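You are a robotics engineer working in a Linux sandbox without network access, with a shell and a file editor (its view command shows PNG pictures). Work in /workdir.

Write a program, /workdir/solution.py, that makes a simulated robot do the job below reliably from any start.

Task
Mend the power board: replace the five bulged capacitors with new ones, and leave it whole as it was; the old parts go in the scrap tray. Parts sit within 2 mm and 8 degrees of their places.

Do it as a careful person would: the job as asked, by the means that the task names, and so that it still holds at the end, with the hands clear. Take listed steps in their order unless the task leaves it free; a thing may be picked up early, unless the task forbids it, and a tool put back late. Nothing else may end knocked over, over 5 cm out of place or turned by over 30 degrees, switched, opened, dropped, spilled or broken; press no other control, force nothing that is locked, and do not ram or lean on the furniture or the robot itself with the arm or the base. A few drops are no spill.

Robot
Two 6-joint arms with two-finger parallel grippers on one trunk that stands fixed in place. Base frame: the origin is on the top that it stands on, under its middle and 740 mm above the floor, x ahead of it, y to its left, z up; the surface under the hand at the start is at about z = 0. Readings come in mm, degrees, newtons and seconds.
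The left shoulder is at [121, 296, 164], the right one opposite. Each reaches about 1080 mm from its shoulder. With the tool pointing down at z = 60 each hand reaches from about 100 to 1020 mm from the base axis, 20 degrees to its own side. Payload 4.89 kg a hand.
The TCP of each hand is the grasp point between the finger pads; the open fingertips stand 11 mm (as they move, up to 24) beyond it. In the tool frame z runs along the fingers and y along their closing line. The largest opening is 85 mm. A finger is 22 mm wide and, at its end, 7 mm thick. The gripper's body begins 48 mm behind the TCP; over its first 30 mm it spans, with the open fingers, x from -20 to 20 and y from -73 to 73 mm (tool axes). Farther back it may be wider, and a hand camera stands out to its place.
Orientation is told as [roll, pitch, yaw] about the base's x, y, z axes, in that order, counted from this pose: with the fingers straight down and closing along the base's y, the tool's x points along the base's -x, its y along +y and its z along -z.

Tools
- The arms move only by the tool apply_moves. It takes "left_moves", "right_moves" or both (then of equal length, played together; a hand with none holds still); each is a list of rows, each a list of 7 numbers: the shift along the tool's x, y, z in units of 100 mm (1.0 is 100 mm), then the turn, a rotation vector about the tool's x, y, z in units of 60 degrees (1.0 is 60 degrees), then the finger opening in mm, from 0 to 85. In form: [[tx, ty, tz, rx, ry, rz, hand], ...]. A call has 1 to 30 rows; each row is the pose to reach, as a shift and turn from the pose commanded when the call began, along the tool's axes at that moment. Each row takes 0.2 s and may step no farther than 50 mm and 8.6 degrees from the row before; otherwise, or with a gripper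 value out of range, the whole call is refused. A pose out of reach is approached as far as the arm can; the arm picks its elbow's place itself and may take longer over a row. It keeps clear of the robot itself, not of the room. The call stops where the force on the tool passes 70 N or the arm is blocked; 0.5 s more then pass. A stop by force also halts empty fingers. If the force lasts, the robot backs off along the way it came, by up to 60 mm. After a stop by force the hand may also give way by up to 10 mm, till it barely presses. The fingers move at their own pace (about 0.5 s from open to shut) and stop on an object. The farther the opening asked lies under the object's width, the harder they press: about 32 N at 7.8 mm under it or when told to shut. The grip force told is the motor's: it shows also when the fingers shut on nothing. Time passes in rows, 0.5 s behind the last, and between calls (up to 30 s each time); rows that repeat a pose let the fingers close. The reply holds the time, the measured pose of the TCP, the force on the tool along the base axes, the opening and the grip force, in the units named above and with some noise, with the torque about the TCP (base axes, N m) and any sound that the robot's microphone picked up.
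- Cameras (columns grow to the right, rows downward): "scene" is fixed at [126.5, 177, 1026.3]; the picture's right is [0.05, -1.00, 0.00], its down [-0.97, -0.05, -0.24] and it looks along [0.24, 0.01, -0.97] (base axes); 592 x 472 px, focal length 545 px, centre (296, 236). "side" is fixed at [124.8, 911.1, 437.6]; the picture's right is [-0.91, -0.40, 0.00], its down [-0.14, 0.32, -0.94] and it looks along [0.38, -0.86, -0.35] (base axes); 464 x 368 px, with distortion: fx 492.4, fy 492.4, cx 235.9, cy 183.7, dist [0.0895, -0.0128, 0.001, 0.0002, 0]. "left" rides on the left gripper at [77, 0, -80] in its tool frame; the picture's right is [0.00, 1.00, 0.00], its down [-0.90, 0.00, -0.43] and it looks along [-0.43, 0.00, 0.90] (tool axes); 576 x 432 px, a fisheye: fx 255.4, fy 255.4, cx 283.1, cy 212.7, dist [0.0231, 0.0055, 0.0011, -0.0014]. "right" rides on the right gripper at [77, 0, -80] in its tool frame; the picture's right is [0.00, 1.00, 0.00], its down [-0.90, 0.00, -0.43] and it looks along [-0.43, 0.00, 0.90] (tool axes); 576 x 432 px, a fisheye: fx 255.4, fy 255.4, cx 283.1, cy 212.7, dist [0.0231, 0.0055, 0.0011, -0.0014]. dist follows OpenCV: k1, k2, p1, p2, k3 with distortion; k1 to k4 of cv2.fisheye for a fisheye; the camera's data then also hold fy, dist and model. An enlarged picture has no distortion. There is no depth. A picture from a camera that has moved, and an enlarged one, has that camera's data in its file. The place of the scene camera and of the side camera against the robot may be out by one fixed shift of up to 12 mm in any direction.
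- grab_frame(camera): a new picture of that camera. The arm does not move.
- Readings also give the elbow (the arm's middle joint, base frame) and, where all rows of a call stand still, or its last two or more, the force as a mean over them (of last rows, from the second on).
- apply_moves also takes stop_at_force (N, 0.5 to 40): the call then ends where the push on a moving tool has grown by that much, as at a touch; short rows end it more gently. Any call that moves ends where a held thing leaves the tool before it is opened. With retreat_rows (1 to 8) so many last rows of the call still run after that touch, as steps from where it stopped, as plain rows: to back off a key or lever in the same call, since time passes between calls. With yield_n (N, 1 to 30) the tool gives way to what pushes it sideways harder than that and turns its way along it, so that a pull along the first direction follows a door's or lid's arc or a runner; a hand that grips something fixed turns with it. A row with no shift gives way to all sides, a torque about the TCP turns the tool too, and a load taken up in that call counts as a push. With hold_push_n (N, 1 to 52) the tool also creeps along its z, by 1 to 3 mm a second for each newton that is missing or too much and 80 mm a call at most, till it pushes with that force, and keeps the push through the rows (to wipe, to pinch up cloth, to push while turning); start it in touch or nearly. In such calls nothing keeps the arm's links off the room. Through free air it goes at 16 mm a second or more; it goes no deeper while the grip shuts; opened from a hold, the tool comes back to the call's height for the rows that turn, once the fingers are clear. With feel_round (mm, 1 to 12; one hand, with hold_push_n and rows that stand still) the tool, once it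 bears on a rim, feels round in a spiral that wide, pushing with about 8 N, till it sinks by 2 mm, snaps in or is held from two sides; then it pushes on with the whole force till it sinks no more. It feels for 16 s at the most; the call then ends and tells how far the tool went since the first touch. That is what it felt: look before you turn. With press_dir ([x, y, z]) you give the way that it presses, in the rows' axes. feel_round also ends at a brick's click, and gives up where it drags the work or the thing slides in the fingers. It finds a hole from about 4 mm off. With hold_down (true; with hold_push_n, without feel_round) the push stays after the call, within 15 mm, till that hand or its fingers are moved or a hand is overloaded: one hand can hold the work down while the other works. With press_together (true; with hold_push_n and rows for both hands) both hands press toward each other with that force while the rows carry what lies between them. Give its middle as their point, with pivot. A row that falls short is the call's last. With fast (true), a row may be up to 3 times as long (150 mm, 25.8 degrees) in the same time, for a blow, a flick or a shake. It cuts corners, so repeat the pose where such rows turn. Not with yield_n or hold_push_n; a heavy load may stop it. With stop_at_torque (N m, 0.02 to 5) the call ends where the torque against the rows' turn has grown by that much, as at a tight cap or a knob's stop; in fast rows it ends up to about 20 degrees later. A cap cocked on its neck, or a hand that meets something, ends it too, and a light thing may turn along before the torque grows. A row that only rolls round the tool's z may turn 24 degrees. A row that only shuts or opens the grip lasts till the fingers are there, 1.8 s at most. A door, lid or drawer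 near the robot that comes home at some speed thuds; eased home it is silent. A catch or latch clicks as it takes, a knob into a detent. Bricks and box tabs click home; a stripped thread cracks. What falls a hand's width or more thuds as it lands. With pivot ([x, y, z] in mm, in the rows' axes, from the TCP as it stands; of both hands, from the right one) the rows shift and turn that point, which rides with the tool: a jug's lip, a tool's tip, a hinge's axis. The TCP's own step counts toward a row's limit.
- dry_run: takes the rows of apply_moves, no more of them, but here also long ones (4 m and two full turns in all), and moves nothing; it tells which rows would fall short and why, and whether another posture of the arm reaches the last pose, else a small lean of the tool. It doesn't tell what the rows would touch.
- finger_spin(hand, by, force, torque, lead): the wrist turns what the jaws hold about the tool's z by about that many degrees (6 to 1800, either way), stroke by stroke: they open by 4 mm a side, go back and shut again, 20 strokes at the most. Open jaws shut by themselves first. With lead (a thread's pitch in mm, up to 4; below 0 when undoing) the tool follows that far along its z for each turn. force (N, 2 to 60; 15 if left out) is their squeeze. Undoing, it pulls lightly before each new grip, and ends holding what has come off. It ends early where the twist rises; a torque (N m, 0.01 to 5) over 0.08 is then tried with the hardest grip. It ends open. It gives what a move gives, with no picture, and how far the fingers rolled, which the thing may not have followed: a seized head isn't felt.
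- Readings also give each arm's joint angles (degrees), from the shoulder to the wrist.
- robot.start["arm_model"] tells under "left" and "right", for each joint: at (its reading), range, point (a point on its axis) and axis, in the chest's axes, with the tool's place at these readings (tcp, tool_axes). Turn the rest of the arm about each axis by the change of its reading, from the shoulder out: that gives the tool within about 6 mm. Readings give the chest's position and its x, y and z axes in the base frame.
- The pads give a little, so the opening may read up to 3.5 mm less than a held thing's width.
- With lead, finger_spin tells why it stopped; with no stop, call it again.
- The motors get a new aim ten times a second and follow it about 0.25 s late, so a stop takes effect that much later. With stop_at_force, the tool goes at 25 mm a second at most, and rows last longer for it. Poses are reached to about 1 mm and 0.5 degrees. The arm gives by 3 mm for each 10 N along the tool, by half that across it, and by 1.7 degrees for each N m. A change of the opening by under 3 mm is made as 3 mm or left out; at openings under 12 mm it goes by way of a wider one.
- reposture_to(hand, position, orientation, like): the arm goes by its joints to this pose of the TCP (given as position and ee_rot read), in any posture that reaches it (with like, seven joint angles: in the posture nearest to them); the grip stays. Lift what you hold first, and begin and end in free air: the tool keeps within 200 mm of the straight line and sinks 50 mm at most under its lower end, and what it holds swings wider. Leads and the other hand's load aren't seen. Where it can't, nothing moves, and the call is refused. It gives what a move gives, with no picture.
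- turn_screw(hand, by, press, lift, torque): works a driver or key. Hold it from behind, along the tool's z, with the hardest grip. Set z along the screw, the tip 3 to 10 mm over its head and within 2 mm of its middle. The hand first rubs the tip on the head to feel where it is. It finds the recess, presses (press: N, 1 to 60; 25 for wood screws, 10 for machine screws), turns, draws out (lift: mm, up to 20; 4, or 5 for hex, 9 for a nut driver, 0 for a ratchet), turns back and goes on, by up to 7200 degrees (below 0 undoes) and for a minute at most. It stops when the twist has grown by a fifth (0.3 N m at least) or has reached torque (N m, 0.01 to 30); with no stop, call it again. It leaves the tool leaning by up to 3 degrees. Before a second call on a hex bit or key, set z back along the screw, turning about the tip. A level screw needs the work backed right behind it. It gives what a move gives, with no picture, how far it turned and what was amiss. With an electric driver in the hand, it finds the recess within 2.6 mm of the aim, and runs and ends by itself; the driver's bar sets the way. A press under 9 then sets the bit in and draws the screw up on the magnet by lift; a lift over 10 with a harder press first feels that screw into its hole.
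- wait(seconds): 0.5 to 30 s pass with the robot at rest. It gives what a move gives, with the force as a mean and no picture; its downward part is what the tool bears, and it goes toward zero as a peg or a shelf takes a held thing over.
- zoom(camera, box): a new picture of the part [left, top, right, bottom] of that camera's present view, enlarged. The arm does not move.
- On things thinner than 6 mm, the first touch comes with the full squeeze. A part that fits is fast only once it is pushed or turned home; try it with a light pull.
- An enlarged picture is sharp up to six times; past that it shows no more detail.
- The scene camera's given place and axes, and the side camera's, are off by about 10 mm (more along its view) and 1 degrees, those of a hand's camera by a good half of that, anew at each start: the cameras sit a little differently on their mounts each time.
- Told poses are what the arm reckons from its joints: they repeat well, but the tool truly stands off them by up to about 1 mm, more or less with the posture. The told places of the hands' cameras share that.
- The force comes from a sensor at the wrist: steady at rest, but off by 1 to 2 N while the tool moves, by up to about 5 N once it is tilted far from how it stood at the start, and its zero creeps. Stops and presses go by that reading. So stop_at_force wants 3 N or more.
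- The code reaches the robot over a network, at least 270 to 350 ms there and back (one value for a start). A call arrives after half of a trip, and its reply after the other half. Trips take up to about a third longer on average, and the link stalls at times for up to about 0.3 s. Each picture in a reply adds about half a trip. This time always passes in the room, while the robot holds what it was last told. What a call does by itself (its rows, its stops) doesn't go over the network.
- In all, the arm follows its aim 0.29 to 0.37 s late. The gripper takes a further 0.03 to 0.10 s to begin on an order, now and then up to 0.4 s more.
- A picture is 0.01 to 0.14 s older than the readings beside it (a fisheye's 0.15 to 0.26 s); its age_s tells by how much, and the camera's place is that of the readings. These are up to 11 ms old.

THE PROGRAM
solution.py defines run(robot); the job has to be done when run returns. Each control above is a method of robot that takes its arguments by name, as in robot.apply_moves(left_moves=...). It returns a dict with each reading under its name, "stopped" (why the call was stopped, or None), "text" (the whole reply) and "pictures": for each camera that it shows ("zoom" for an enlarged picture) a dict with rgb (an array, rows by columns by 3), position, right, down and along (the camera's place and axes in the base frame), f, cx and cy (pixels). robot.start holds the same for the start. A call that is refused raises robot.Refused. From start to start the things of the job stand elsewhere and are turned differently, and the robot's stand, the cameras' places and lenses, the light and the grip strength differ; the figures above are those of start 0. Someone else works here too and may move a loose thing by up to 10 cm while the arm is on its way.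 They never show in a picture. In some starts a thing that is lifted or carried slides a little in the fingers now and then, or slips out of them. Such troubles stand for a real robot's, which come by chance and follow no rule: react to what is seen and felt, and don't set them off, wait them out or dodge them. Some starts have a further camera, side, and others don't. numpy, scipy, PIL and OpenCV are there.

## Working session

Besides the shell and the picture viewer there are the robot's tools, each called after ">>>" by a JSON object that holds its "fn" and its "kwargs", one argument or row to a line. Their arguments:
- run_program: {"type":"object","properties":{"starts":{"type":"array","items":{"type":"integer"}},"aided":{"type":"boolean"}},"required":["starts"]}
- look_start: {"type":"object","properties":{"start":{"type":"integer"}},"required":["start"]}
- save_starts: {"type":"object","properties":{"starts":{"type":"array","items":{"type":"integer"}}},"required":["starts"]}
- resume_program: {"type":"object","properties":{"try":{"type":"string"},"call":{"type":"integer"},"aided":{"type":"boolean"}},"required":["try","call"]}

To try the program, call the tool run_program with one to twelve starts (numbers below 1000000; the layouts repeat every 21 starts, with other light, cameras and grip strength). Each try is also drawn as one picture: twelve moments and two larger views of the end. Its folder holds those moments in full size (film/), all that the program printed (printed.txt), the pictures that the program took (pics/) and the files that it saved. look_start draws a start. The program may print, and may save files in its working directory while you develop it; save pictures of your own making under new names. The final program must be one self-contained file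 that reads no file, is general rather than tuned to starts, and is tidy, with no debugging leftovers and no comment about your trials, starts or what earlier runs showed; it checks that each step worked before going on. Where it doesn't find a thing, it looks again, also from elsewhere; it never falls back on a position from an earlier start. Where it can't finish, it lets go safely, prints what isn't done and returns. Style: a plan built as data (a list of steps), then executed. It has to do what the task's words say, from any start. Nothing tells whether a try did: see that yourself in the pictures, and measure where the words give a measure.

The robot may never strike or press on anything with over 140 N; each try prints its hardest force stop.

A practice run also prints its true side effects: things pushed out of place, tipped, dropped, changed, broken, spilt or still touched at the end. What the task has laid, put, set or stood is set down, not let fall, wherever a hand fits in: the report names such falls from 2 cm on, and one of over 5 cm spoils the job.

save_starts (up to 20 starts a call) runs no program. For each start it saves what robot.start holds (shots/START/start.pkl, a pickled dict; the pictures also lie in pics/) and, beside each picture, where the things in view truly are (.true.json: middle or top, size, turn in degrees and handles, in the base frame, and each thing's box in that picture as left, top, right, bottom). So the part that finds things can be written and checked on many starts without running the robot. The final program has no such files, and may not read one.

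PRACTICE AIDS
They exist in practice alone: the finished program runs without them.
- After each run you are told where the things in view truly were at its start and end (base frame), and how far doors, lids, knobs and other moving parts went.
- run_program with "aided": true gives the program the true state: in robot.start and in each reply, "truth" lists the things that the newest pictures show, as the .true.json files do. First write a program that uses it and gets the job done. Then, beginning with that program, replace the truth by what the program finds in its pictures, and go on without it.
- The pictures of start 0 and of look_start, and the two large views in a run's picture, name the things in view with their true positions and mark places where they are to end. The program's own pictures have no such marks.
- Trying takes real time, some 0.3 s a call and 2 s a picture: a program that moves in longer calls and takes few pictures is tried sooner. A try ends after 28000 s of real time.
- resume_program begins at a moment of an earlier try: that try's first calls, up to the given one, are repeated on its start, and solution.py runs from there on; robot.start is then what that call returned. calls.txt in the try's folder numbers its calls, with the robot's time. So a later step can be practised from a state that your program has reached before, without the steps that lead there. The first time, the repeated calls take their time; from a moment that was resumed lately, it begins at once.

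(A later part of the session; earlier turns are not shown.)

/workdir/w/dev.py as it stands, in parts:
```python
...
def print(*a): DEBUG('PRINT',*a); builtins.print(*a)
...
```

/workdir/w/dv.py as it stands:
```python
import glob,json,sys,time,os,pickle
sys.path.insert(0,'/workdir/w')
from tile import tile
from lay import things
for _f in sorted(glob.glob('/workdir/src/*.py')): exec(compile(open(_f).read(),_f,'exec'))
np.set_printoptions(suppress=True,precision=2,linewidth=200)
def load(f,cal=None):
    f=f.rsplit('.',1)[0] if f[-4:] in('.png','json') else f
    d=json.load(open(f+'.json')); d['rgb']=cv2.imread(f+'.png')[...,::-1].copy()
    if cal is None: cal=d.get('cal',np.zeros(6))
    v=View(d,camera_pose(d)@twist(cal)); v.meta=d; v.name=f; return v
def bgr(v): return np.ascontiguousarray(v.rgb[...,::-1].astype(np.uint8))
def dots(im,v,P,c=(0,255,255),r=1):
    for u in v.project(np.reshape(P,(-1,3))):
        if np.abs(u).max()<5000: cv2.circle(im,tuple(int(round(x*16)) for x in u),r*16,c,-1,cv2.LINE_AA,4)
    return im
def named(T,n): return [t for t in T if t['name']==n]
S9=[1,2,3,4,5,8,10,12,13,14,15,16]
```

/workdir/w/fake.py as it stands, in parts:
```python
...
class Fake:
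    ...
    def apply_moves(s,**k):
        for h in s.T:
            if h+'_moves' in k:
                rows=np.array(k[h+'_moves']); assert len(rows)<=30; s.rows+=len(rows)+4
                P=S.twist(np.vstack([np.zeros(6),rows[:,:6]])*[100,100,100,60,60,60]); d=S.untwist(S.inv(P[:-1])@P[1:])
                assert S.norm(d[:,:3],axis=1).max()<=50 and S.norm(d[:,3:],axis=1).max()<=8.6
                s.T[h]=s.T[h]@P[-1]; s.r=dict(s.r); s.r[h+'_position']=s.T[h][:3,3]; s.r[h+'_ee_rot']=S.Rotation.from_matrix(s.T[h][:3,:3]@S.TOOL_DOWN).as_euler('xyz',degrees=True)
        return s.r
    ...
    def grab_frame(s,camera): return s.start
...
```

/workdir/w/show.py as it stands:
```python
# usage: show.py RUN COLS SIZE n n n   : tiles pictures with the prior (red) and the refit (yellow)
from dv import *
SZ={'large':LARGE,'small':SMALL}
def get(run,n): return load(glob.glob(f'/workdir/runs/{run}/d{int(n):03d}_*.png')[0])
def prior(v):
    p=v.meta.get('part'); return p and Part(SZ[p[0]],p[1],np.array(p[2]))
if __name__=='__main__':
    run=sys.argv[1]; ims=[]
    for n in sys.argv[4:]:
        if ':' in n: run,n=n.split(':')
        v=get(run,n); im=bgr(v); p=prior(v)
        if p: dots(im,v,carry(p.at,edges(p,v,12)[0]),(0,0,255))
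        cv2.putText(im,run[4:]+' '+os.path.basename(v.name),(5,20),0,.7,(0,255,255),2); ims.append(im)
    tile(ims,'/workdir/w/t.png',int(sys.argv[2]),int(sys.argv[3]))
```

View /workdir/w/t.png

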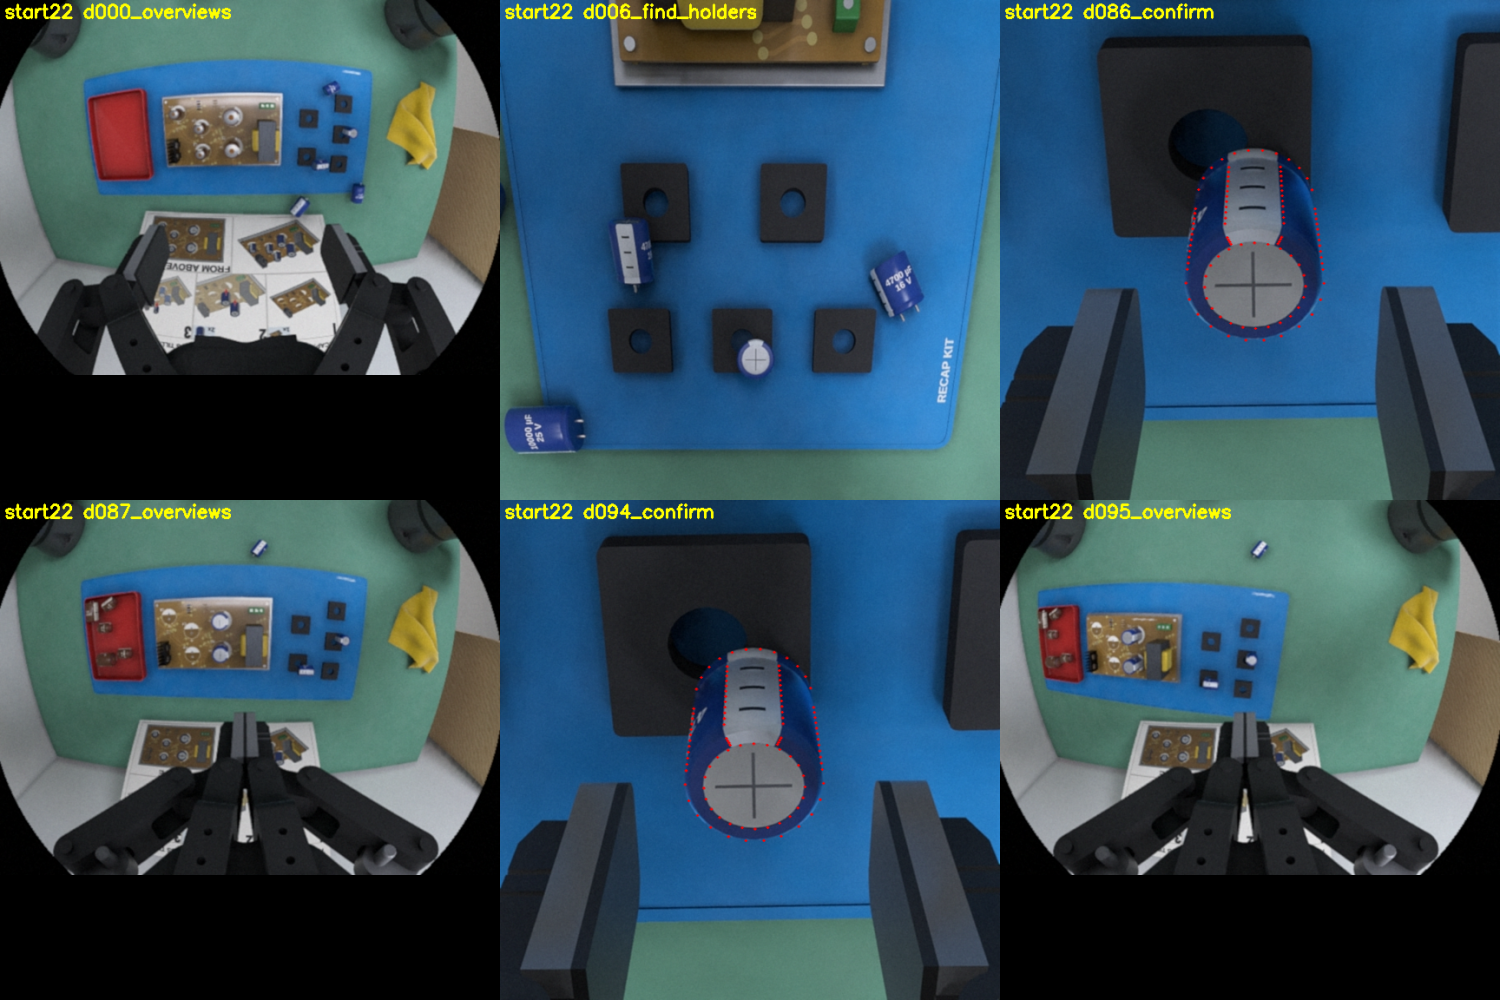

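```bash
cd /workdir; grep -n "" runs/020_start26/log.txt | sed -n '/fit a new C3/,$p' | grep -v -e walls | sed -e 's/opening//; s/ \+/ /g' | cut -c1-190 | head -110
```

```text
113:[ 443 c257 p64] STEP fit a new C3
114:[ 443 c258 p64] take <new small [266.3 343.6 21.3] tilt 49.2 hd 4 sc 0.94> cost 33.41 34.00 slant 29.17 lean 20.00 roll 0.00 refused 0
115:[ 450 c260 p65] confirm <new small [266.2 341.9 20.9] tilt 52.3 hd 0 sc 0.86> [-0.13 -1.67 -0.41] 4.38
116:[ 454 c262 p65] grip 21.60 22.00 40.50 [-0.6, -0.4, 1.9]
117:[ 456 c264 p65] set_down <new small [354.7 335.1 25.6] tilt 0.1 hd 97 sc 0.86> cost 18.88 body 20.75 fingers 3.97 slant 23.31
118:[ 459 c266 p66] held <new small [-4.1 -0.9 19.5] tilt 157.0 hd -172 sc 0.67> [ 0.11 -0.85 0.61] 0.26 [0.67 0.57]
119:[ 461 c268 p66] stopped: the force on the tool changed by as much as was asked; the commanded p
120:[ 464 c268 p66] down [-0.44 0.04 0.55] [-0.5, 0.3, 0.0]
121:[ 467 c271 p67] confirm <new small [354. 334.3 25.5] tilt 0.5 hd 28 sc 0.97> [-0.32 -0.81 -0.66] 0.75
122:[ 467 c272 p67] take <new small [354. 334.3 25.5] tilt 0.5 hd 28 sc 0.97> cost 2.33 34.00 slant 0.52 lean 0.00 roll -0.01 refused 0
123:[ 473 c274 p68] confirm <new small [354.4 334.3 25.3] tilt 0.1 hd -122 sc 0.97> [ 0.41 0.08 -0.27] 0.60
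124:[ 477 c276 p68] grip 21.60 22.00 41.10 [-0.3, -0.2, -0.2]
125:[ 479 c278 p68] stopped: the held thing left the tool; the commanded pose is now the measured o
126:[ 479 c278 p68] heard: thud
127:[ 483 c278 p68] PRINT fit a new C3: the part slipped out of the fingers
128:[ 483 c278 p68] STEP fit a new C3
129:[ 486 c281 p69] spots [[394. 21. 15.]]
130:[ 497 c290 p72] found <new small [390.2 22.5 28.5] tilt 90.1 hd -91 sc 0.92> [(0.92, 's')]
131:[ 497 c291 p72] take <new small [510.7 308.8 11.2] tilt 90.9 hd 22 sc 0.91> cost 56.03 34.00 slant 0.92 lean 90.00 roll 0.00 refused 0
132:[ 503 c293 p73] confirm <new small [510.8 308.6 10.6] tilt 91.1 hd 22 sc 0.83> [ 0.12 -0.2 -0.62] 0.17
133:[ 508 c295 p73] grip 22.10 22.00 40.70 [-0.3, -0.3, -0.3]
134:[ 509 c297 p73] set_down <new small [258.8 254.1 14.3] tilt 90.1 hd 30 sc 0.83> cost 5.64 body 19.25 fingers 4.25 slant 0.00
135:[ 514 c299 p74] held <new small [-0.2 -0.6 16.6] tilt 90.0 hd 180 sc 0.91> [-0.47 -0.59 -0.27] 0.03 [0.91 0.93]
136:[ 516 c301 p74] stopped: the force on the tool changed by as much as was asked; the commanded p
137:[ 519 c301 p74] down [-0.26 0.02 0.82] [-0.1, 0.3, 0.8]
138:[ 522 c304 p75] confirm <new small [256.7 256.7 14.4] tilt 90.5 hd 30 sc 0.77> [-1.81 2.64 -0.68] 0.48
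139:[ 522 c305 p75] take <new small [256.7 256.7 14.4] tilt 90.5 hd 30 sc 0.77> cost 40.91 34.00 slant 35.52 lean 55.00 roll -0.00 refused 0
140:[ 531 c307 p76] confirm <new small [256.2 256.6 13.8] tilt 90.3 hd 30 sc 0.91> [-0.5 -0.1 -0.56] 0.23
141:[ 535 c309 p76] grip 21.60 22.00 41.40 [-0.4, -0.6, 0.7]
142:[ 537 c311 p76] set_down <new small [325. 260.9 25.6] tilt 0.1 hd 97 sc 0.91> cost 18.24 body 10.95 fingers 5.17 slant 54.95
143:[ 541 c313 p77] held <new small [-0.7 -0.6 21.5] tilt 125.2 hd 0 sc 0.95> [-0.67 -0.62 -0.38] 0.12 [0.95 0.95]
144:[ 546 c315 p77] down [-0.04 -0.42 -0.34] [-1.6, 0.6, 2.2]
145:[ 549 c318 p78] confirm <new small [326.2 259.1 25.3] tilt 0.3 hd 86 sc 1.00> [ 1.22 -1.5 0.09] 0.31
146:[ 549 c319 p78] take <new small [326.2 259.1 25.3] tilt 0.3 hd 86 sc 1.00> cost 1.86 34.00 slant 0.28 lean 0.00 roll 0.00 refused 0
147:[ 555 c321 p79] confirm <new small [326. 259.1 25.1] tilt 0.3 hd 176 sc 0.98> [-0.15 0.05 -0.25] 0.44
148:[ 560 c323 p79] grip 21.60 22.00 40.40 [-0.6, -0.4, 0.1]
149:[ 570 c327 p80] socket C3 [-0.1 -0.36 0. ] 0.79
150:[ 570 c328 p81] held <new small [-0.6 -0.6 19.2] tilt 179.2 hd 163 sc 0.92> [-1.13 -0.56 -0.32] 0.16 [0.92 0.92]
151:[ 573 c330 p82] held <new small [-0.7 -0.6 19.4] tilt 179.0 hd 160 sc 0.94> [-0.12 -0.03 0.17] 0.20 [0.94 0.94]
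152:[ 575 c331 p82] hover [-2.19 -2.74 16.57 -0.56 0.59 0.23]
153:[ 575 c332 p82] stopped: it sank and bears again, or is held from two sides; the commanded pose
154:[ 583 c332 p82] press [ 1.39 -0.46 11.55 -1.16 0.08 0.74] [': [-3.1, -2.2, -4.8]']
155:[ 583 c332 p82] PRINT fit a new C3: the pins did not find their holes
157:[ 607 c348 p87] adjust [350.21 85. -0.24 -0.1 -0.05 -90.01] [-0.56 -3.25 -4.26 0.26 0.36 -0.18] [7, 8, 9, 10]
159:[ 614 c352 p89] holders [[-251.09 67.56 1. ] [-176.41 -26.33 1. ] [-250.8 -61.11 1. ] [-251.06 3.33 1. ] [-176.86 53.11 1. ]]
160:[ 614 c353 p89] set_down <new small [419.1 334.9 25.8] tilt 0.1 hd 72 sc 0.94> cost 17.13 body 25.62 fingers 10.55 slant 0.95
161:[ 618 c355 p90] held <new small [-0. -0.8 17.5] tilt 177.1 hd 175 sc 0.85> [ 0.64 -0.19 -1.91] 1.98 [0.85 0.93]
162:[ 623 c357 p90] down [ 0.06 -0.04 -0.12] [-0.6, -0.3, 2.3]
163:[ 626 c360 p91] confirm <new small [419.7 335.1 25.3] tilt 0.3 hd -13 sc 0.96> [ 0.52 0.17 -0.31] 0.37
164:[ 631 c363 p92] spots [[420. 335. 15.] [389. 17. 15.]]
165:[ 642 c372 p95] found <new small [419.6 335.4 25.4] tilt 0.2 hd 124 sc 0.98> [(0.98, 's')]
166:[ 655 c381 p98] found <new small [386. 19.7 28.4] tilt 90.2 hd -88 sc 0.93> [(0.93, 's')]
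167:[ 661 c384 p99] spots [[242. 429. 15.]]
168:[ 672 c393 p102] found <new small [235.8 432.9 9.8] tilt 90.9 hd 68 sc 0.88> [(0.88, 's')]
169:[ 672 c393 p102] STEP fit a new C3
170:[ 672 c394 p102] take <new small [419.6 335.4 25.8] tilt 0.2 hd 124 sc 0.98> cost 0.47 34.00 slant 0.16 lean 0.00 roll -0.00 refused 0
171:[ 678 c396 p103] confirm <new small [419.5 335.3 25.6] tilt 0.2 hd -9 sc 0.96> [-0.11 -0.14 -0.18] 0.34
172:[ 682 c398 p103] grip 21.60 22.00 40.80 [-0.1, -0.1, 0.4]
173:[ 688 c401 p104] socket C3 [-0.1 -0.22 0. ] 0.81
174:[ 688 c402 p105] held <new small [ 0.3 -0.8 22.5] tilt 179.7 hd 156 sc 0.92> [-0.08 -0.77 2.74] 0.11 [0.92 0.93]
175:[ 691 c404 p106] held <new small [-0.1 -0.8 22.9] tilt 179.4 hd 169 sc 0.95> [-0.33 0.01 0.38] 0.28 [0.95 0.95]
176:[ 694 c405 p106] hover [-0.12 0.07 8.39 0.21 0.16 -0.11]
177:[ 702 c406 p106] press [-5.94 -6.42 7.6 0.01 0.16 1.09] ['ch: [5.3, 5.4, -0.3]']
178:[ 702 c406 p106] PRINT fit a new C3: the pins did not find their holes
179:[ 704 c407 p106] STEP fit a new C3
180:[ 705 c409 p107] socket C3 [ 0.02 -0.51 0. ] 0.78
181:[ 705 c410 p108] held <new small [-0.1 -0.8 23. ] tilt 179.4 hd 171 sc 0.92> [-0.04 -0.03 0.09] 0.01 [0.92 0.92]
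182:[ 709 c412 p109] held <new small [-0.1 -0.8 23. ] tilt 179.2 hd 170 sc 0.94> [-0.02 -0.01 0.04] 0.26 [0.94 0.94]
183:[ 711 c413 p109] hover [ 0.62 -0.97 15.15 0.26 -0.3 -0.13]
184:[ 711 c414 p109] stopped: it sank and bears again, or is held from two sides; the commanded pose
185:[ 719 c414 p109] press [-1.2 -5.78 4.99 -2.17 2.48 1.05] ['h: [0.5, 3.6, -10.1]']
186:[ 719 c414 p109] PRINT fit a new C3: the pins did not find their holes
188:[ 743 c430 p114] adjust [350.12 84.99 -0.5 -0.08 -0.05 -89.99] [-0.76 -3.23 -4.09 0.27 0.41 -0.18] [7, 8, 9, 10]
190:[ 751 c434 p116] holders [[-175.84 -24.44 1. ] [-175.61 55.18 1. ] [-250.25 5.65 1. ] [-250.02 70.17 1. ] [-250.41 -58.93 1. ]]
191:[ 751 c435 p116] set_down <new small [419.3 335.2 25.5] tilt 0.1 hd 76 sc 0.94> cost 17.17 body 29.37 fingers 14.28 slant 0.86
192:[ 754 c437 p117] held <new small [ 0.3 -0.9 23.9] tilt 178.6 hd 174 sc 0.93> [ 0.44 -0.11 0.87] 0.54 [0.93 0.94]
193:[ 759 c439 p117] down [-0.13 0.3 -0.32] [-0.5, -0.3, 2.3]
194:[ 762 c442 p118] confirm <new small [419.6 335.5 25. ] tilt 0.3 hd -20 sc 0.96> [ 0.37 -0.03 -0.16] 0.35
195:[ 767 c445 p119] spots [[420. 335. 15.] [402. 24. 15.]]
196:[ 779 c454 p122] found <new small [419.5 335.7 25.3] tilt 0.1 hd 126 sc 0.98> [(0.98, 's')]
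197:[ 791 c463 p125] found <new small [390.7 21.3 35.5] tilt 46.2 hd -90 sc 0.97> [(0.97, 's')]
198:[ 798 c466 p126] spots [[242. 429. 15.]]
199:[ 809 c475 p129] found <new small [235.9 432.7 9.6] tilt 90.7 hd 68 sc 0.89> [(0.89, 's')]
200:[ 809 c475 p129] STEP fit a new C3
201:[ 809 c476 p129] take <new small [419.5 335.7 25.5] tilt 0.1 hd 126 sc 0.98> cost 1.15 34.00 slant 0.07 lean 0.00 roll -0.00 refused 0
202:[ 816 c478 p130] confirm <new small [419.7 335.5 25.3] tilt 0.2 hd -23 sc 0.97> [ 0.14 -0.15 -0.15] 0.29
203:[ 820 c480 p130] grip 21.60 22.00 40.30 [-0.5, -0.1, 0.3]
204:[ 826 c483 p131] socket C3 [-0.06 -0.37 0. ] 0.76
205:[ 826 c484 p132] held <new small [-0.3 -0.8 19.4] tilt 179.3 hd 154 sc 0.92> [-0.09 -0.79 0. ] 0.23 [0.92 0.92]
206:[ 829 c486 p133] held <new small [-0.3 -0.8 19.5] tilt 179.2 hd 151 sc 0.94> [-0.08 -0.04 0.1 ] 0.19 [0.94 0.95]
207:[ 832 c487 p133] hover [-0.52 -1.91 12.61 -0.08 0.38 0.23]
208:[ 832 c488 p133] stopped: it sank and bears again, or is held from two sides; the commanded pose
209:[ 837 c488 p133] press [-0.09 -7.22 5.13 1.12 0.28 0.31] ['h: [-0.3, 5.8, -7.3]']
210:[ 837 c488 p133] PRINT fit a new C3: the pins did not find their holes
211:[ 839 c489 p133] STEP fit a new C3
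212:[ 840 c491 p134] socket C3 [ 0.19 -0.29 0. ] 0.86
213:[ 840 c492 p135] held <new small [-0.3 -0.8 19.4] tilt 179.1 hd 152 sc 0.92> [ 0.03 -0. -0.05] 0.05 [0.92 0.92]
214:[ 840 c493 p135] heard: thud, thud
215:[ 844 c494 p136] held <new small [-0.4 -0.8 19.5] tilt 179.0 hd 154 sc 0.93> [-0.05 -0.01 0.06] 0.07 [0.93 0.93]
216:[ 846 c495 p136] hover [ 0.11 -0.35 7.8 0.13 -0.04 -0.15]
217:[ 846 c496 p136] stopped: it sank and bears again, or is held from two sides; the commanded pose
218:[ 846 c496 p136] heard: snap
219:[ 856 c496 p136] press [-0.54 -0.86 -0.25 2.23 0.37 0.12] heard: snap ['ch: [0.0, 1.2, -4.4]']
220:[ 862 c501 p137] seat C3 <new small [390.9 47.3 32.2] tilt 2.2 hd 150 sc 0.93> [-0.71 -0.26 -0.3 1.03 1.93 -0.1 ] True
221:[ 862 c501 p137] STEP fit a new C4
222:[ 862 c502 p137] take <new small [390.7 21.3 35.9] tilt 46.2 hd -90 sc 0.97> cost 31.54 34.00 slant 11.24 lean 35.00 roll 0.00 refused 0
223:[ 868 c504 p138] confirm <new small [390.8 20.1 35.9] tilt 45.9 hd -90 sc 0.21> [ 0.13 -1.15 0.02] 0.47
224:[ 868 c504 p138] PRINT fit a new C4: a part is not where it was
225:[ 870 c505 p138] STEP fit a new C4
226:[ 874 c508 p139] spots []
```

```bash
cd /workdir; grep -E "PRINT|press|seat|hover|socket" runs/020_start33/log.txt | sed -e 's/ \+/ /g' | cut -c1-190; echo; grep -E "PRINT|set_down <old|tray \[" runs/020_start31/log.txt | sed -e 's/ \+/ /g' | cut -c1-190
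```

```text
[ 317 c185 p46] socket C1 [-0.05 0.33 0. ] 0.91
[ 323 c189 p48] hover [-0.53 -0.03 7.78 -0.27 -0.09 0.17]
[ 331 c190 p48] press [-0.29 1.63 0.12 -3.17 -0.19 -0.03] heard: snap [': [-2.6, -0.1, -4.5]']
[ 337 c195 p49] seat C1 <new large [382.8 -40.3 38.2] tilt 2.9 hd 104 sc 0.87> [ 0.68 0.58 -0.07 -0.66 2.91 0.18] True
[ 406 c231 p57] socket C2 [-0.26 0.24 0. ] 0.92
[ 412 c235 p59] hover [-0.05 0.06 8.47 -0.17 -0.01 0.3 ]
[ 430 c236 p59] press [ 3.74 0.4 0.37 0.03 0.49 -2.01] ['ch: [0.1, 3.7, -4.2]']
[ 442 c242 p59] press lid False 2.19 [-0.7, -10.5, 28.1]
[ 445 c244 p59] PRINT fit a new C2: the part did not snap in
[ 447 c247 p60] seat C2 <new large [323.5 -38.2 38.3] tilt 4.4 hd 96 sc 0.76> [ 2.77 -0.17 0. -0.44 4.44 0.33] True
[ 492 c269 p65] socket C3 [0.42 0.13 0. ] 0.87
[ 498 c273 p67] hover [ 0.04 0.01 7.79 -0.17 -0.07 0.13]
[ 504 c274 p67] press [-0.26 -0.11 -0.51 0.33 -0.07 0.12] heard: snap ['h: [-0.3, 0.2, -4.8]']
[ 510 c279 p68] seat C3 <new small [ 391.8 -100.9 32.9] tilt 1.4 hd 175 sc 0.92> [-0.4 0.01 -0.36 0.19 1.36 -0.23] True
[ 580 c315 p76] socket C4 [0.26 0.25 0. ] 0.86
[ 586 c319 p78] hover [ 0.25 0.28 7.61 0.12 -0.06 -0.01]
[ 596 c320 p78] press [-0.69 -0.02 -0.49 1.32 -0.56 0.1 ] heard: snap ['ch: [0.7, 0.6, -4.7]']
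[ 602 c325 p79] seat C4 <new small [ 344.4 -100.5 32.8] tilt 1.3 hd 152 sc 0.86> [-1.02 -0.44 -0.41 0.68 1.15 -0.25] True
[ 666 c361 p87] socket C5 [0.1 0.08 0. ] 0.85
[ 672 c365 p89] hover [ 0.07 -0.02 7.91 -0.19 -0.02 -0.17]
[ 677 c366 p89] press [-0.7 0.01 -0.5 0.21 -0.42 -0.07] heard: snap ['ch: [0.7, 0.2, -4.6]']
[ 682 c371 p90] seat C5 <new small [ 314.4 -147. 32.9] tilt 1.4 hd 173 sc 0.92> [-1.02 0. -0.31 0.24 1.34 -0.3 ] True
[ 686 c372 p90] PRINT All five capacitors are replaced.
[ 686 c372 p90] PRINT END clock 685.80 cpu 62 calls 372 pics 91

[ 117 c72 p21] tray [ 220.43 -0.07 -0. -0. 0. -179.74] 0
[ 117 c73 p21] set_down <old small [ 325.5 -210.7 23.3] tilt 73.8 hd 121 sc 0.77> cost 10.58 body 10.65 fingers 5.99 slant 38.50
[ 148 c89 p24] tray [221.32 0.39 -0. 0. 0. -0.32] 1020
[ 148 c90 p24] set_down <old small [ 386.1 -223.7 23. ] tilt 73.5 hd 30 sc 0.82> cost 10.17 body 14.88 fingers 5.60 slant 38.50
[ 178 c106 p27] tray [ 222.01 -1.31 -0. -0. 0. -179.41] 1756
[ 178 c107 p27] set_down <old small [ 360.6 -260.1 23.4] tilt 73.3 hd -60 sc 0.90> cost 10.32 body 10.52 fingers 5.24 slant 37.80
[ 210 c123 p30] tray [ 222.46 -1.53 -0. -0. 0. -180. ] 1936
[ 210 c124 p30] set_down <old large [ 300.1 -260.6 28.3] tilt 73.5 hd -90 sc 0.87> cost 10.83 body 12.88 fingers 10.28 slant 37.80
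[ 242 c140 p33] tray [222.67 -0.13 -0. 0. -0. 179.5 ] 4176
[ 242 c140 p33] PRINT put the old C1 in the tray: there is no room to set the part down
[ 245 c143 p34] tray [222.84 -1.85 -0. 0. 0. -0.32] 4020
[ 245 c144 p34] set_down <old large [ 288. -212.7 32.4] tilt 54.5 hd -30 sc 0.97> cost 58.36 body 5.69 fingers 1.50 slant 19.25
[ 554 c305 p75] PRINT fit a new C4: a part is not where it was
[ 593 c326 p80] PRINT fit a new C4: the part slipped out of the fingers
[ 762 c427 p108] PRINT fit a new C5: a part is not where it was
[ 846 c473 p120] PRINT All five capacitors are replaced.
[ 846 c473 p120] PRINT END clock 846.50 cpu 94 calls 473 pics 121
```

```bash
cd /workdir/w; python3 show.py 020_start26 4 420 69 80 82 122 134 136 020_start33:57 58 59 60 020_start31:30 33
```

```text
(no output)
```

View /workdir/w/t.png

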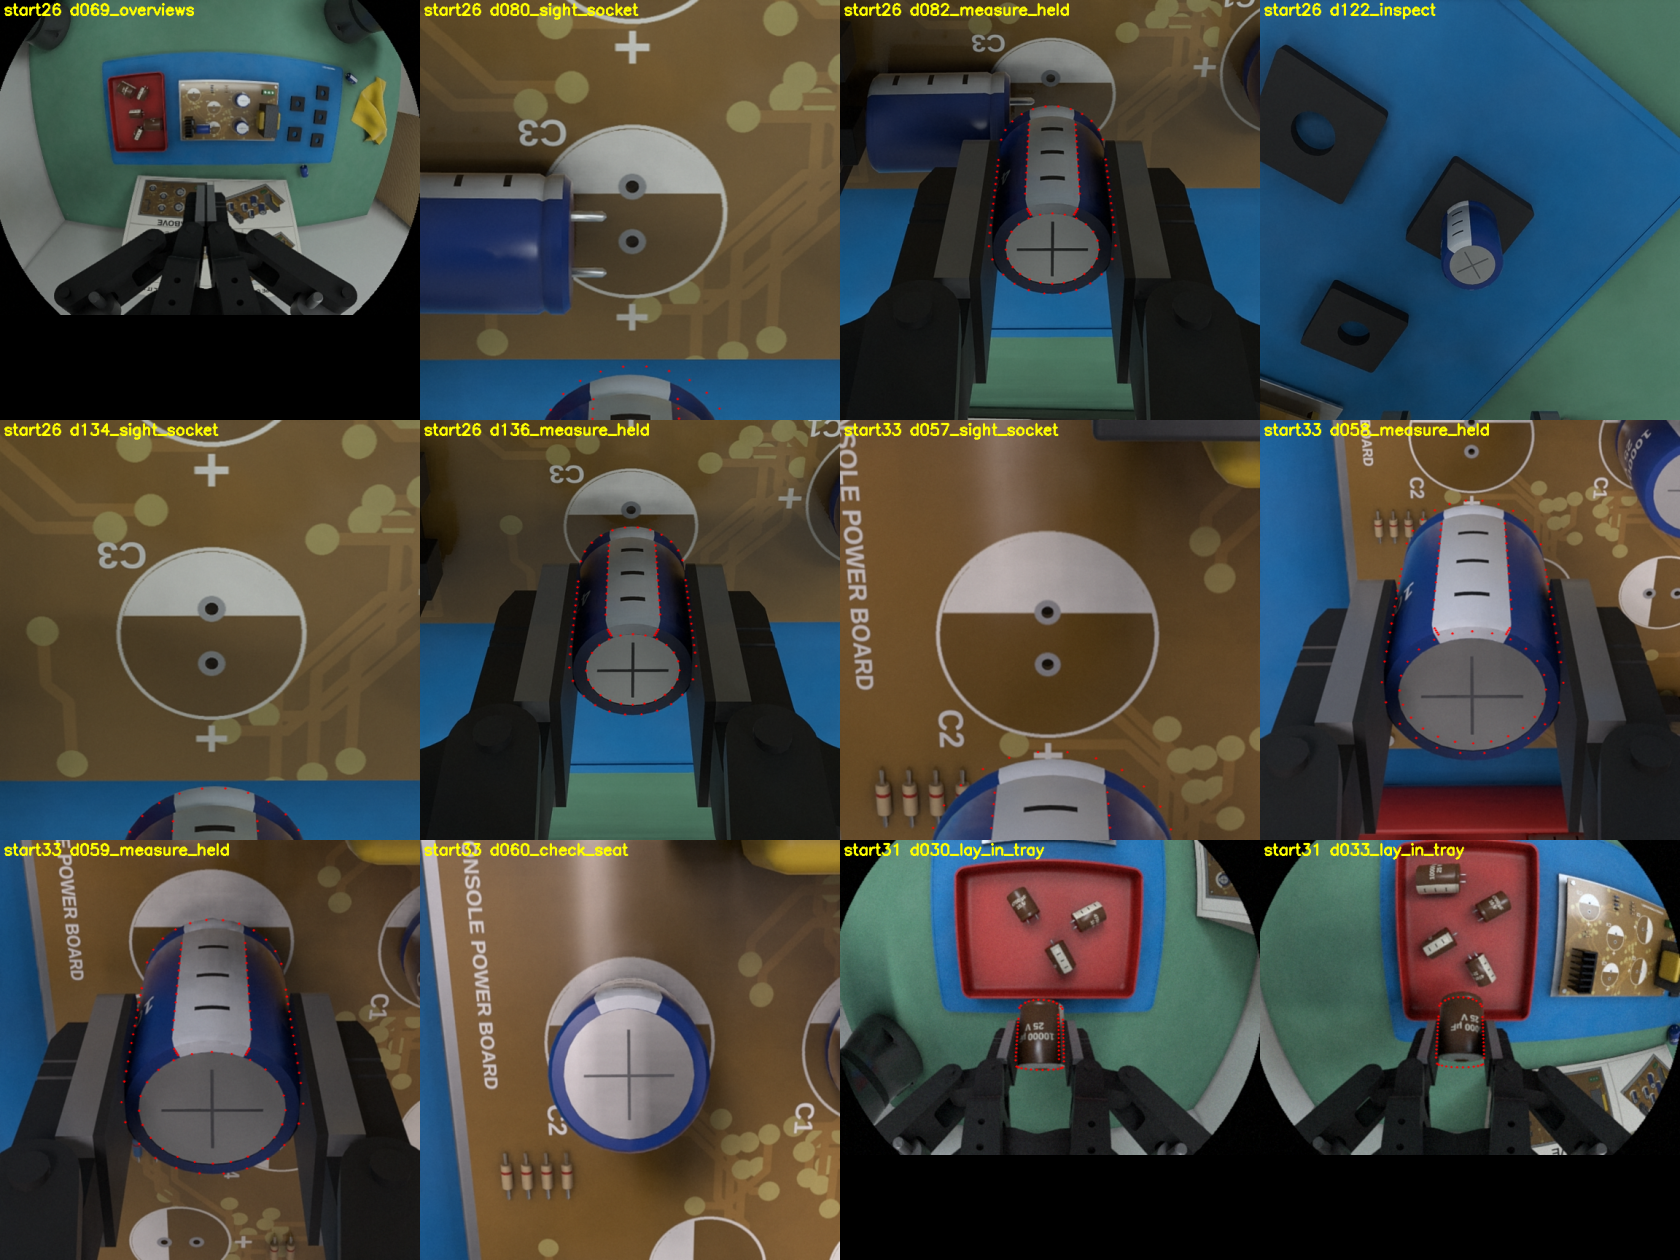

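```bash
cd /workdir; grep -h -E "\] press \[" runs/01[89]_*/log.txt runs/020_*/log.txt | sed -e 's/ \+/ /g' | cut -c1-140 | head -100; cat > solution.py <<'E'
import numpy as np
def run(robot):
    def mv(rows,**k):
        r=robot.apply_moves(right_moves=[[a/100,b/100,c/100,d/60,e/60,f/60,0] for a,b,c,d,e,f in rows],**k)
        print(r['right_position'],r['right_ee_rot'],'F',r['right_force'],'T',r['right_torque'],r['right_gripper_width'],r['stopped'] and r['stopped'][:60],[l for l in r['text'].splitlines() if 'heard' in l])
        return r
    def tr():
        r=robot.grab_frame(camera='right')
        print([(t['name'][:9],t['centre'],t['yaw'],t['tilt']) for t in r['truth'] if t['name'] in('recap kit mat',) or (t['name']=='new capacitor' and t['size'][0]<25)])
    mv([(0,)*6]*3); tr()
    for k in range(3):
        mv([(0,0,-2,0,0,0)]*4)
    tr()
    mv([(0,0,3,0,0,0)]*4); tr()
    print('rock x')
    for a in (4,8,12):
        mv([(0,0,0,s*a,0,0) for s in (.5,1,1,1)],pivot=[0,0,35]); 
        mv([(0,0,0,-s*a,0,0) for s in (.5,1,1.5,2,2,2)],pivot=[0,0,35]); 
        mv([(0,0,0,s*a,0,0) for s in (.5,1,1,1)],pivot=[0,0,35]); tr()
    for k in range(3):
        mv([(0,0,-2,0,0,0)]*4)
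    tr()
E
```

```text
[ 388 c222 p55] press [ -0.25 1.51 -19.79 -0.26 0.77 0.01] [-0.4, -0.1, 2.7] ['the right tool went since the first touch: [-1.9, -0.1, -24.5
[ 470 c268 p66] press [ -0.37 1.3 -19.75 0.46 -1.47 -1.12] [-2.3, 1.3, 2.6] ['the right tool went since the first touch: [-0.2, -1.1, -23.7]
[ 538 c301 p74] press [-0.35 0.18 -9.44 -0.03 0.2 -0.13] [-1.0, 0.2, 2.6] ['the right tool went since the first touch: [0.1, 0.0, -13.5]']
[ 622 c347 p85] press [ -0.34 0.01 -10.32 -0.27 -0.01 0.04] [-1.0, -1.2, 2.7] ['the right tool went since the first touch: [0.1, -0.4, -14.3
[ 709 c394 p96] press [-1.1 0.35 -9.82 0.04 -0.25 0.08] [-1.8, -0.7, 2.2] ['the right tool went since the first touch: [0.7, -0.2, -13.6]']
[ 360 c211 p51] press [-1.96 0.43 -0.95 -0.01 -0.09 0.32] [0.6, 1.4, 2.5] ['the right tool went since the first touch: [-1.2, -2.2, -6.0]']
[ 450 c258 p62] press [-1.16 0.01 -0.75 0.07 0.19 0.1 ] [0.4, 0.6, 1.8] ['the right tool went since the first touch: [0.0, -1.1, -5.4]']
[ 519 c291 p70] press [ 0.15 -0.25 -1.36 -0. 0.28 0.35] [1.3, 0.5, 1.4] ['the right tool went since the first touch: [-0.5, 0.0, -5.4]']
[ 610 c338 p81] press [-0.11 -0.02 -1.71 0.08 0.06 -0.05] [0.7, 0.3, 1.6] ['the right tool went since the first touch: [-0.3, 0.0, -5.7]']
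[ 690 c384 p92] press [-0.62 -0.41 -1.48 -0.21 -0.31 -0.14] [0.9, -0.1, 1.5] ['the right tool went since the first touch: [0.7, 0.0, -5.5]']
[ 329 c180 p45] press [ 0.76 1.33 -2.47 -1.23 0.8 -0.25] [0.7, 0.7, 1.9] ['the right tool went since the first touch: [-1.3, 0.5, -7.2]']
[ 409 c226 p56] press [ 0.92 1.21 -1.72 -0.45 -0.32 0.07] [-0.2, 0.4, 2.6] ['the right tool went since the first touch: [-0.4, 0.1, -6.2]']
[ 494 c269 p64] press [-0.22 0.33 -2.52 0.39 0.18 -0.48] [1.5, 0.8, 2.4] ['the right tool went since the first touch: [-0.1, 0.3, -6.8]']
[ 567 c309 p72] press [ 0.36 0.04 -2.95 -0.26 1.41 -0.22] [1.4, 1.5, 1.0] ['the right tool went since the first touch: [-1.0, -0.3, -7.5]']
[ 671 c361 p83] press [-0.04 0.24 -1.83 0.26 -0.34 -0.29] [1.3, 0.3, 1.3] ['the right tool went since the first touch: [-0.2, 0.0, -6.8]']
[ 360 c203 p48] press [-0.65 -0.97 2.36 -1.59 -0. -0.46] ['h: [0.9, -0.9, -2.2]']
[ 454 c255 p59] press [-1.3 -1.66 4.06 1.14 -0.13 0.16] ['h: [1.2, -0.9, -0.2]']
[ 468 c263 p62] press [-1.37 -1.81 4.05 0.99 -0.05 0.17] ['h: [1.3, -1.4, -0.3]']
[ 599 c343 p88] press [ 0.35 -1.39 1.9 -0.64 1.26 -0.19] ['ch: [1.3, 1.3, -2.7]']
[ 679 c382 p96] press [-0.37 -0.15 2.26 0.83 0.23 -0.14] ['h: [-0.1, 0.6, -1.7]']
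[ 794 c448 p110] press [-0.23 0.49 4.22 -0.85 -0.22 0.17] ['h: [0.0, -0.8, -0.3]']
[ 810 c456 p113] press [-0.72 -0.29 2.57 1.18 0.58 -0.26] ['h: [-0.1, 1.0, -1.6]']
[ 900 c509 p130] press [-0.14 0.72 2.26 -1.07 -0.24 0.02] ['h: [0.3, -0.7, -1.8]']
[ 1063 c604 p150] press [-0.44 -0.19 2.44 1. -0.05 -0.26] ['ch: [0.4, 0.7, -1.6]']
[ 342 c186 p45] press [-1.76 -0.29 2.39 -1.04 -1. -2.3 ] [': [-0.4, -2.4, -1.9]']
[ 412 c224 p53] press [-1.3 -0.36 2.33 -0.99 -0.72 -2.11] [': [-0.5, -1.8, -1.9]']
[ 547 c293 p69] press [ 0.58 -0.2 2.42 0.81 0.18 -0.31] ['ch: [0.1, 0.8, -1.5]']
[ 651 c346 p80] press [ 1.07 0.02 2.67 -0.47 0.77 0.1 ] [': [-0.9, -0.4, -1.7]']
[ 671 c354 p83] press [-0.77 -0.85 1.6 1.61 0.24 0.11] ['h: [-0.3, 1.1, -2.4]']
[ 766 c406 p94] press [-0.79 0.54 4.03 -1.01 0.13 -0.04] [': [-0.1, -0.8, -0.4]']
[ 784 c414 p97] press [-0.39 0.37 2.38 -1.25 0.4 -0.01] ['h: [0.3, -0.9, -1.9]']
[ 642 c370 p101] press [-0.15 0.88 -1.33 -0.17 -0.07 -0. ] heard: snap ['h: [-0.5, 0.0, -5.2]']
[ 730 c416 p112] press [ 0.86 0.96 -1.08 -0.26 -0.12 -0.1 ] heard: snap ['h: [-0.6, 0.3, -5.2]']
[ 793 c448 p120] press [-0.48 -0.17 -0.87 0.13 0.32 0.23] heard: snap ['h: [-0.2, 0.1, -4.8]']
[ 889 c497 p131] press [-0.8 -0.1 -0.73 -0.02 0.14 -0.2 ] heard: snap ['h: [0.5, -0.1, -4.9]']
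[ 981 c544 p142] press [-0.57 -0.1 -0.7 -0.06 0.08 -0.04] heard: snap ['h: [0.6, -0.1, -4.9]']
[ 462 c280 p73] press [ 0.52 -1.85 -0.77 0.35 -0.02 -0.55] heard: snap ['ch: [1.0, 0.1, -4.4]']
[ 551 c326 p84] press [ 0.17 -1.33 -0.74 -0.46 -0.26 -0.2 ] heard: snap ['h: [0.6, -0.2, -5.4]']
[ 896 c539 p142] press [-0.4 -0.27 -0.82 0.08 0.27 -0.03] heard: snap ['h: [-0.3, 0.1, -4.8]']
[ 352 c200 p48] press [-2.16 -0.24 -0.73 -0.07 0.27 -0.05] heard: snap ['h: [0.2, -2.3, -5.5]']
[ 440 c246 p59] press [-2.65 -0.06 -0.87 0.01 -0.37 -0.2 ] heard: snap ['h: [0.4, -2.5, -5.7]']
[ 507 c279 p67] press [ 0.24 0.21 -0.68 -0.08 -0.04 -0.03] heard: snap ['h: [-0.3, 0.1, -5.1]']
[ 590 c320 p75] press [ 0.42 0.08 -0.39 -1.19 0.49 0.05] heard: snap [': [-0.7, -0.6, -5.3]']
[ 676 c366 p86] press [ 0.32 0.3 -0.47 -0.01 0.06 0.05] heard: snap [': [-0.7, -0.1, -4.7]']
[ 366 c202 p52] press [ 0.91 -0.69 -1.07 -0.12 0.31 -0.38] heard: snap ['h: [-0.1, 0.6, -4.9]']
[ 438 c236 p60] press [ 0.38 -0.62 -1.21 -0.03 -0.34 -0.27] heard: snap ['ch: [0.1, 0.0, -4.9]']
[ 502 c268 p68] press [-0.27 0.16 -0.56 0.33 0.25 -0.41] heard: snap ['h: [-0.5, 0.3, -5.0]']
[ 610 c317 p79] press [-1.56 -0.15 -0.39 0.08 0.18 -0.44] heard: snap ['ch: [0.6, 0.2, -4.6]']
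[ 698 c363 p90] press [-0.09 -0.2 -0.81 0.12 -0.27 0.38] heard: snap [': [-0.5, -0.1, -5.0]']
[ 351 c206 p52] press [ 0.26 1.19 -0.59 -0.27 -0.14 -0.11] heard: snap ['h: [-0.5, 0.1, -4.8]']
[ 438 c252 p63] press [-0.17 0.99 -0.47 -0.17 -0.02 -0.25] heard: snap [': [-0.5, -0.1, -4.9]']
[ 583 c332 p82] press [ 1.39 -0.46 11.55 -1.16 0.08 0.74] [': [-3.1, -2.2, -4.8]']
[ 702 c406 p106] press [-5.94 -6.42 7.6 0.01 0.16 1.09] ['ch: [5.3, 5.4, -0.3]']
[ 719 c414 p109] press [-1.2 -5.78 4.99 -2.17 2.48 1.05] ['h: [0.5, 3.6, -10.1]']
[ 837 c488 p133] press [-0.09 -7.22 5.13 1.12 0.28 0.31] ['h: [-0.3, 5.8, -7.3]']
[ 856 c496 p136] press [-0.54 -0.86 -0.25 2.23 0.37 0.12] heard: snap ['ch: [0.0, 1.2, -4.4]']
[ 1050 c601 p166] press [-0.93 -0.35 -0.23 1.1 0.16 0.23] heard: snap ['ch: [0.3, 0.6, -4.3]']
[ 323 c197 p48] press [ 1.62 0.14 -0.65 0.36 -0.16 0.06] heard: snap ['h: [-0.2, 0.5, -4.7]']
[ 405 c244 p59] press [ 1.42 0.38 -0.9 -0.16 -0.86 -0.14] heard: snap ['h: [-0.7, 1.3, -5.6]']
[ 474 c278 p67] press [ 0.48 -0.14 -0.75 0.22 -0.11 0.51] heard: snap ['h: [-0.8, 0.0, -5.1]']
[ 536 c311 p75] press [-0.63 -0.04 -0.5 0.1 0.22 -0.12] heard: snap ['ch: [0.7, 0.2, -5.1]']
[ 622 c358 p86] press [-0.37 -0.02 -0.44 0.18 -0.32 -0.13] heard: snap ['h: [-0.3, 0.1, -4.8]']
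[ 373 c208 p52] press [ 0.95 -1.16 -0.66 -0.34 -0.21 -0. ] heard: snap ['ch: [0.9, 1.0, -5.6]']
[ 434 c240 p60] press [ 0.26 -1.08 -0.64 0.11 0.4 0.05] heard: snap ['ch: [0.0, 0.5, -4.9]']
[ 504 c274 p68] press [ 0.04 -0.14 -0.66 0.11 -0.31 0.12] heard: snap [': [-0.6, -0.1, -4.5]']
[ 595 c321 p79] press [-0.38 0.26 -0.63 0.57 0.18 0.29] heard: snap ['h: [-0.3, 0.1, -4.9]']
[ 686 c368 p90] press [-0.2 0.04 -0.66 0.15 0.32 -0.15] heard: snap ['ch: [0.6, 0.1, -5.1]']
[ 392 c221 p55] press [-0.17 -2.45 -0.68 -0.34 -0.1 0.29] heard: snap ['ch: [2.5, 0.0, -5.6]']
[ 484 c268 p66] press [-0.42 -0.71 -0.15 -2.99 0.94 0.28] heard: snap ['h: [-1.8, 0.0, -4.1]']
[ 525 c286 p71] press [ 0.2 -1.22 -1.36 2.76 -0.98 0. ] heard: snap ['ch: [0.1, 2.1, -5.7]']
[ 732 c408 p104] press [-0.72 -0.27 -0.46 0.24 -0.1 0.44] heard: snap ['ch: [0.7, 0.2, -5.0]']
[ 838 c467 p119] press [-0.78 -0.73 -0.68 0.16 -0.24 0.02] heard: snap ['h: [-0.4, 0.2, -4.7]']
[ 459 c261 p70] press [ 0.63 -1.44 -0.8 -0.07 -0.19 0.4 ] heard: snap ['ch: [0.3, 0.1, -4.8]']
[ 550 c307 p81] press [ 0.55 -1.41 -0.75 -0.28 0.25 0.47] heard: snap ['h: [-0.3, 0.7, -5.0]']
[ 639 c353 p92] press [-0.14 0.34 -0.69 -2.05 1.31 0.07] heard: snap [': [-0.9, -1.2, -4.7]']
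[ 738 c400 p103] press [-0.08 0.52 -0.1 -2.8 0.47 0.3 ] heard: snap ['h: [0.0, -1.8, -4.5]']
[ 829 c447 p114] press [-0.23 -0.11 -0.64 0.16 0.11 0.14] heard: snap ['h: [-0.9, 0.2, -4.6]']
[ 331 c190 p48] press [-0.29 1.63 0.12 -3.17 -0.19 -0.03] heard: snap [': [-2.6, -0.1, -4.5]']
[ 430 c236 p59] press [ 3.74 0.4 0.37 0.03 0.49 -2.01] ['ch: [0.1, 3.7, -4.2]']
[ 504 c274 p67] press [-0.26 -0.11 -0.51 0.33 -0.07 0.12] heard: snap ['h: [-0.3, 0.2, -4.8]']
[ 596 c320 p78] press [-0.69 -0.02 -0.49 1.32 -0.56 0.1 ] heard: snap ['ch: [0.7, 0.6, -4.7]']
[ 677 c366 p89] press [-0.7 0.01 -0.5 0.21 -0.42 -0.07] heard: snap ['ch: [0.7, 0.2, -4.6]']
[ 344 c194 p49] press [-2.06 -0.44 -0.2 0.63 0.55 0.05] heard: snap ['h: [0.4, -2.3, -5.3]']
[ 418 c228 p57] press [-1.78 0.46 -0.58 -0.2 0.12 -0.06] heard: snap [': [-0.3, -1.9, -5.6]']
[ 489 c262 p65] press [-0.72 -0.2 -0.3 0.19 0.13 0.18] heard: snap ['ch: [0.6, 0.3, -5.0]']
[ 551 c294 p73] press [-0.34 -0.14 -0.56 0.21 -0.48 0.01] heard: snap [': [-0.2, -0.1, -4.7]']
[ 640 c340 p84] press [-0.57 -0.5 0.2 1.07 -0.42 0.26] heard: snap ['ch: [0.5, 0.6, -4.7]']
[ 383 c220 p54] press [-1.6 -0.04 -1.41 0.23 -1.43 -0.1 ] heard: snap ['h: [0.4, -2.4, -5.7]']
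[ 476 c268 p65] press [-0.56 1.38 -0.21 -2.63 -0.28 -0.65] heard: snap [': [-2.1, -0.6, -4.5]']
[ 551 c302 p73] press [-0.06 0.05 -0.98 -1.35 1.66 -0.2 ] heard: snap [': [-1.0, -0.8, -4.7]']
[ 639 c348 p84] press [-0.13 -0.59 1.7 1.26 0.82 -0.44] ['ch: [0.0, 1.0, -2.2]']
[ 745 c401 p95] press [-0.3 -0.03 -0.71 -0.47 -0.04 -0.22] heard: snap [': [-0.5, -0.3, -4.9]']
```

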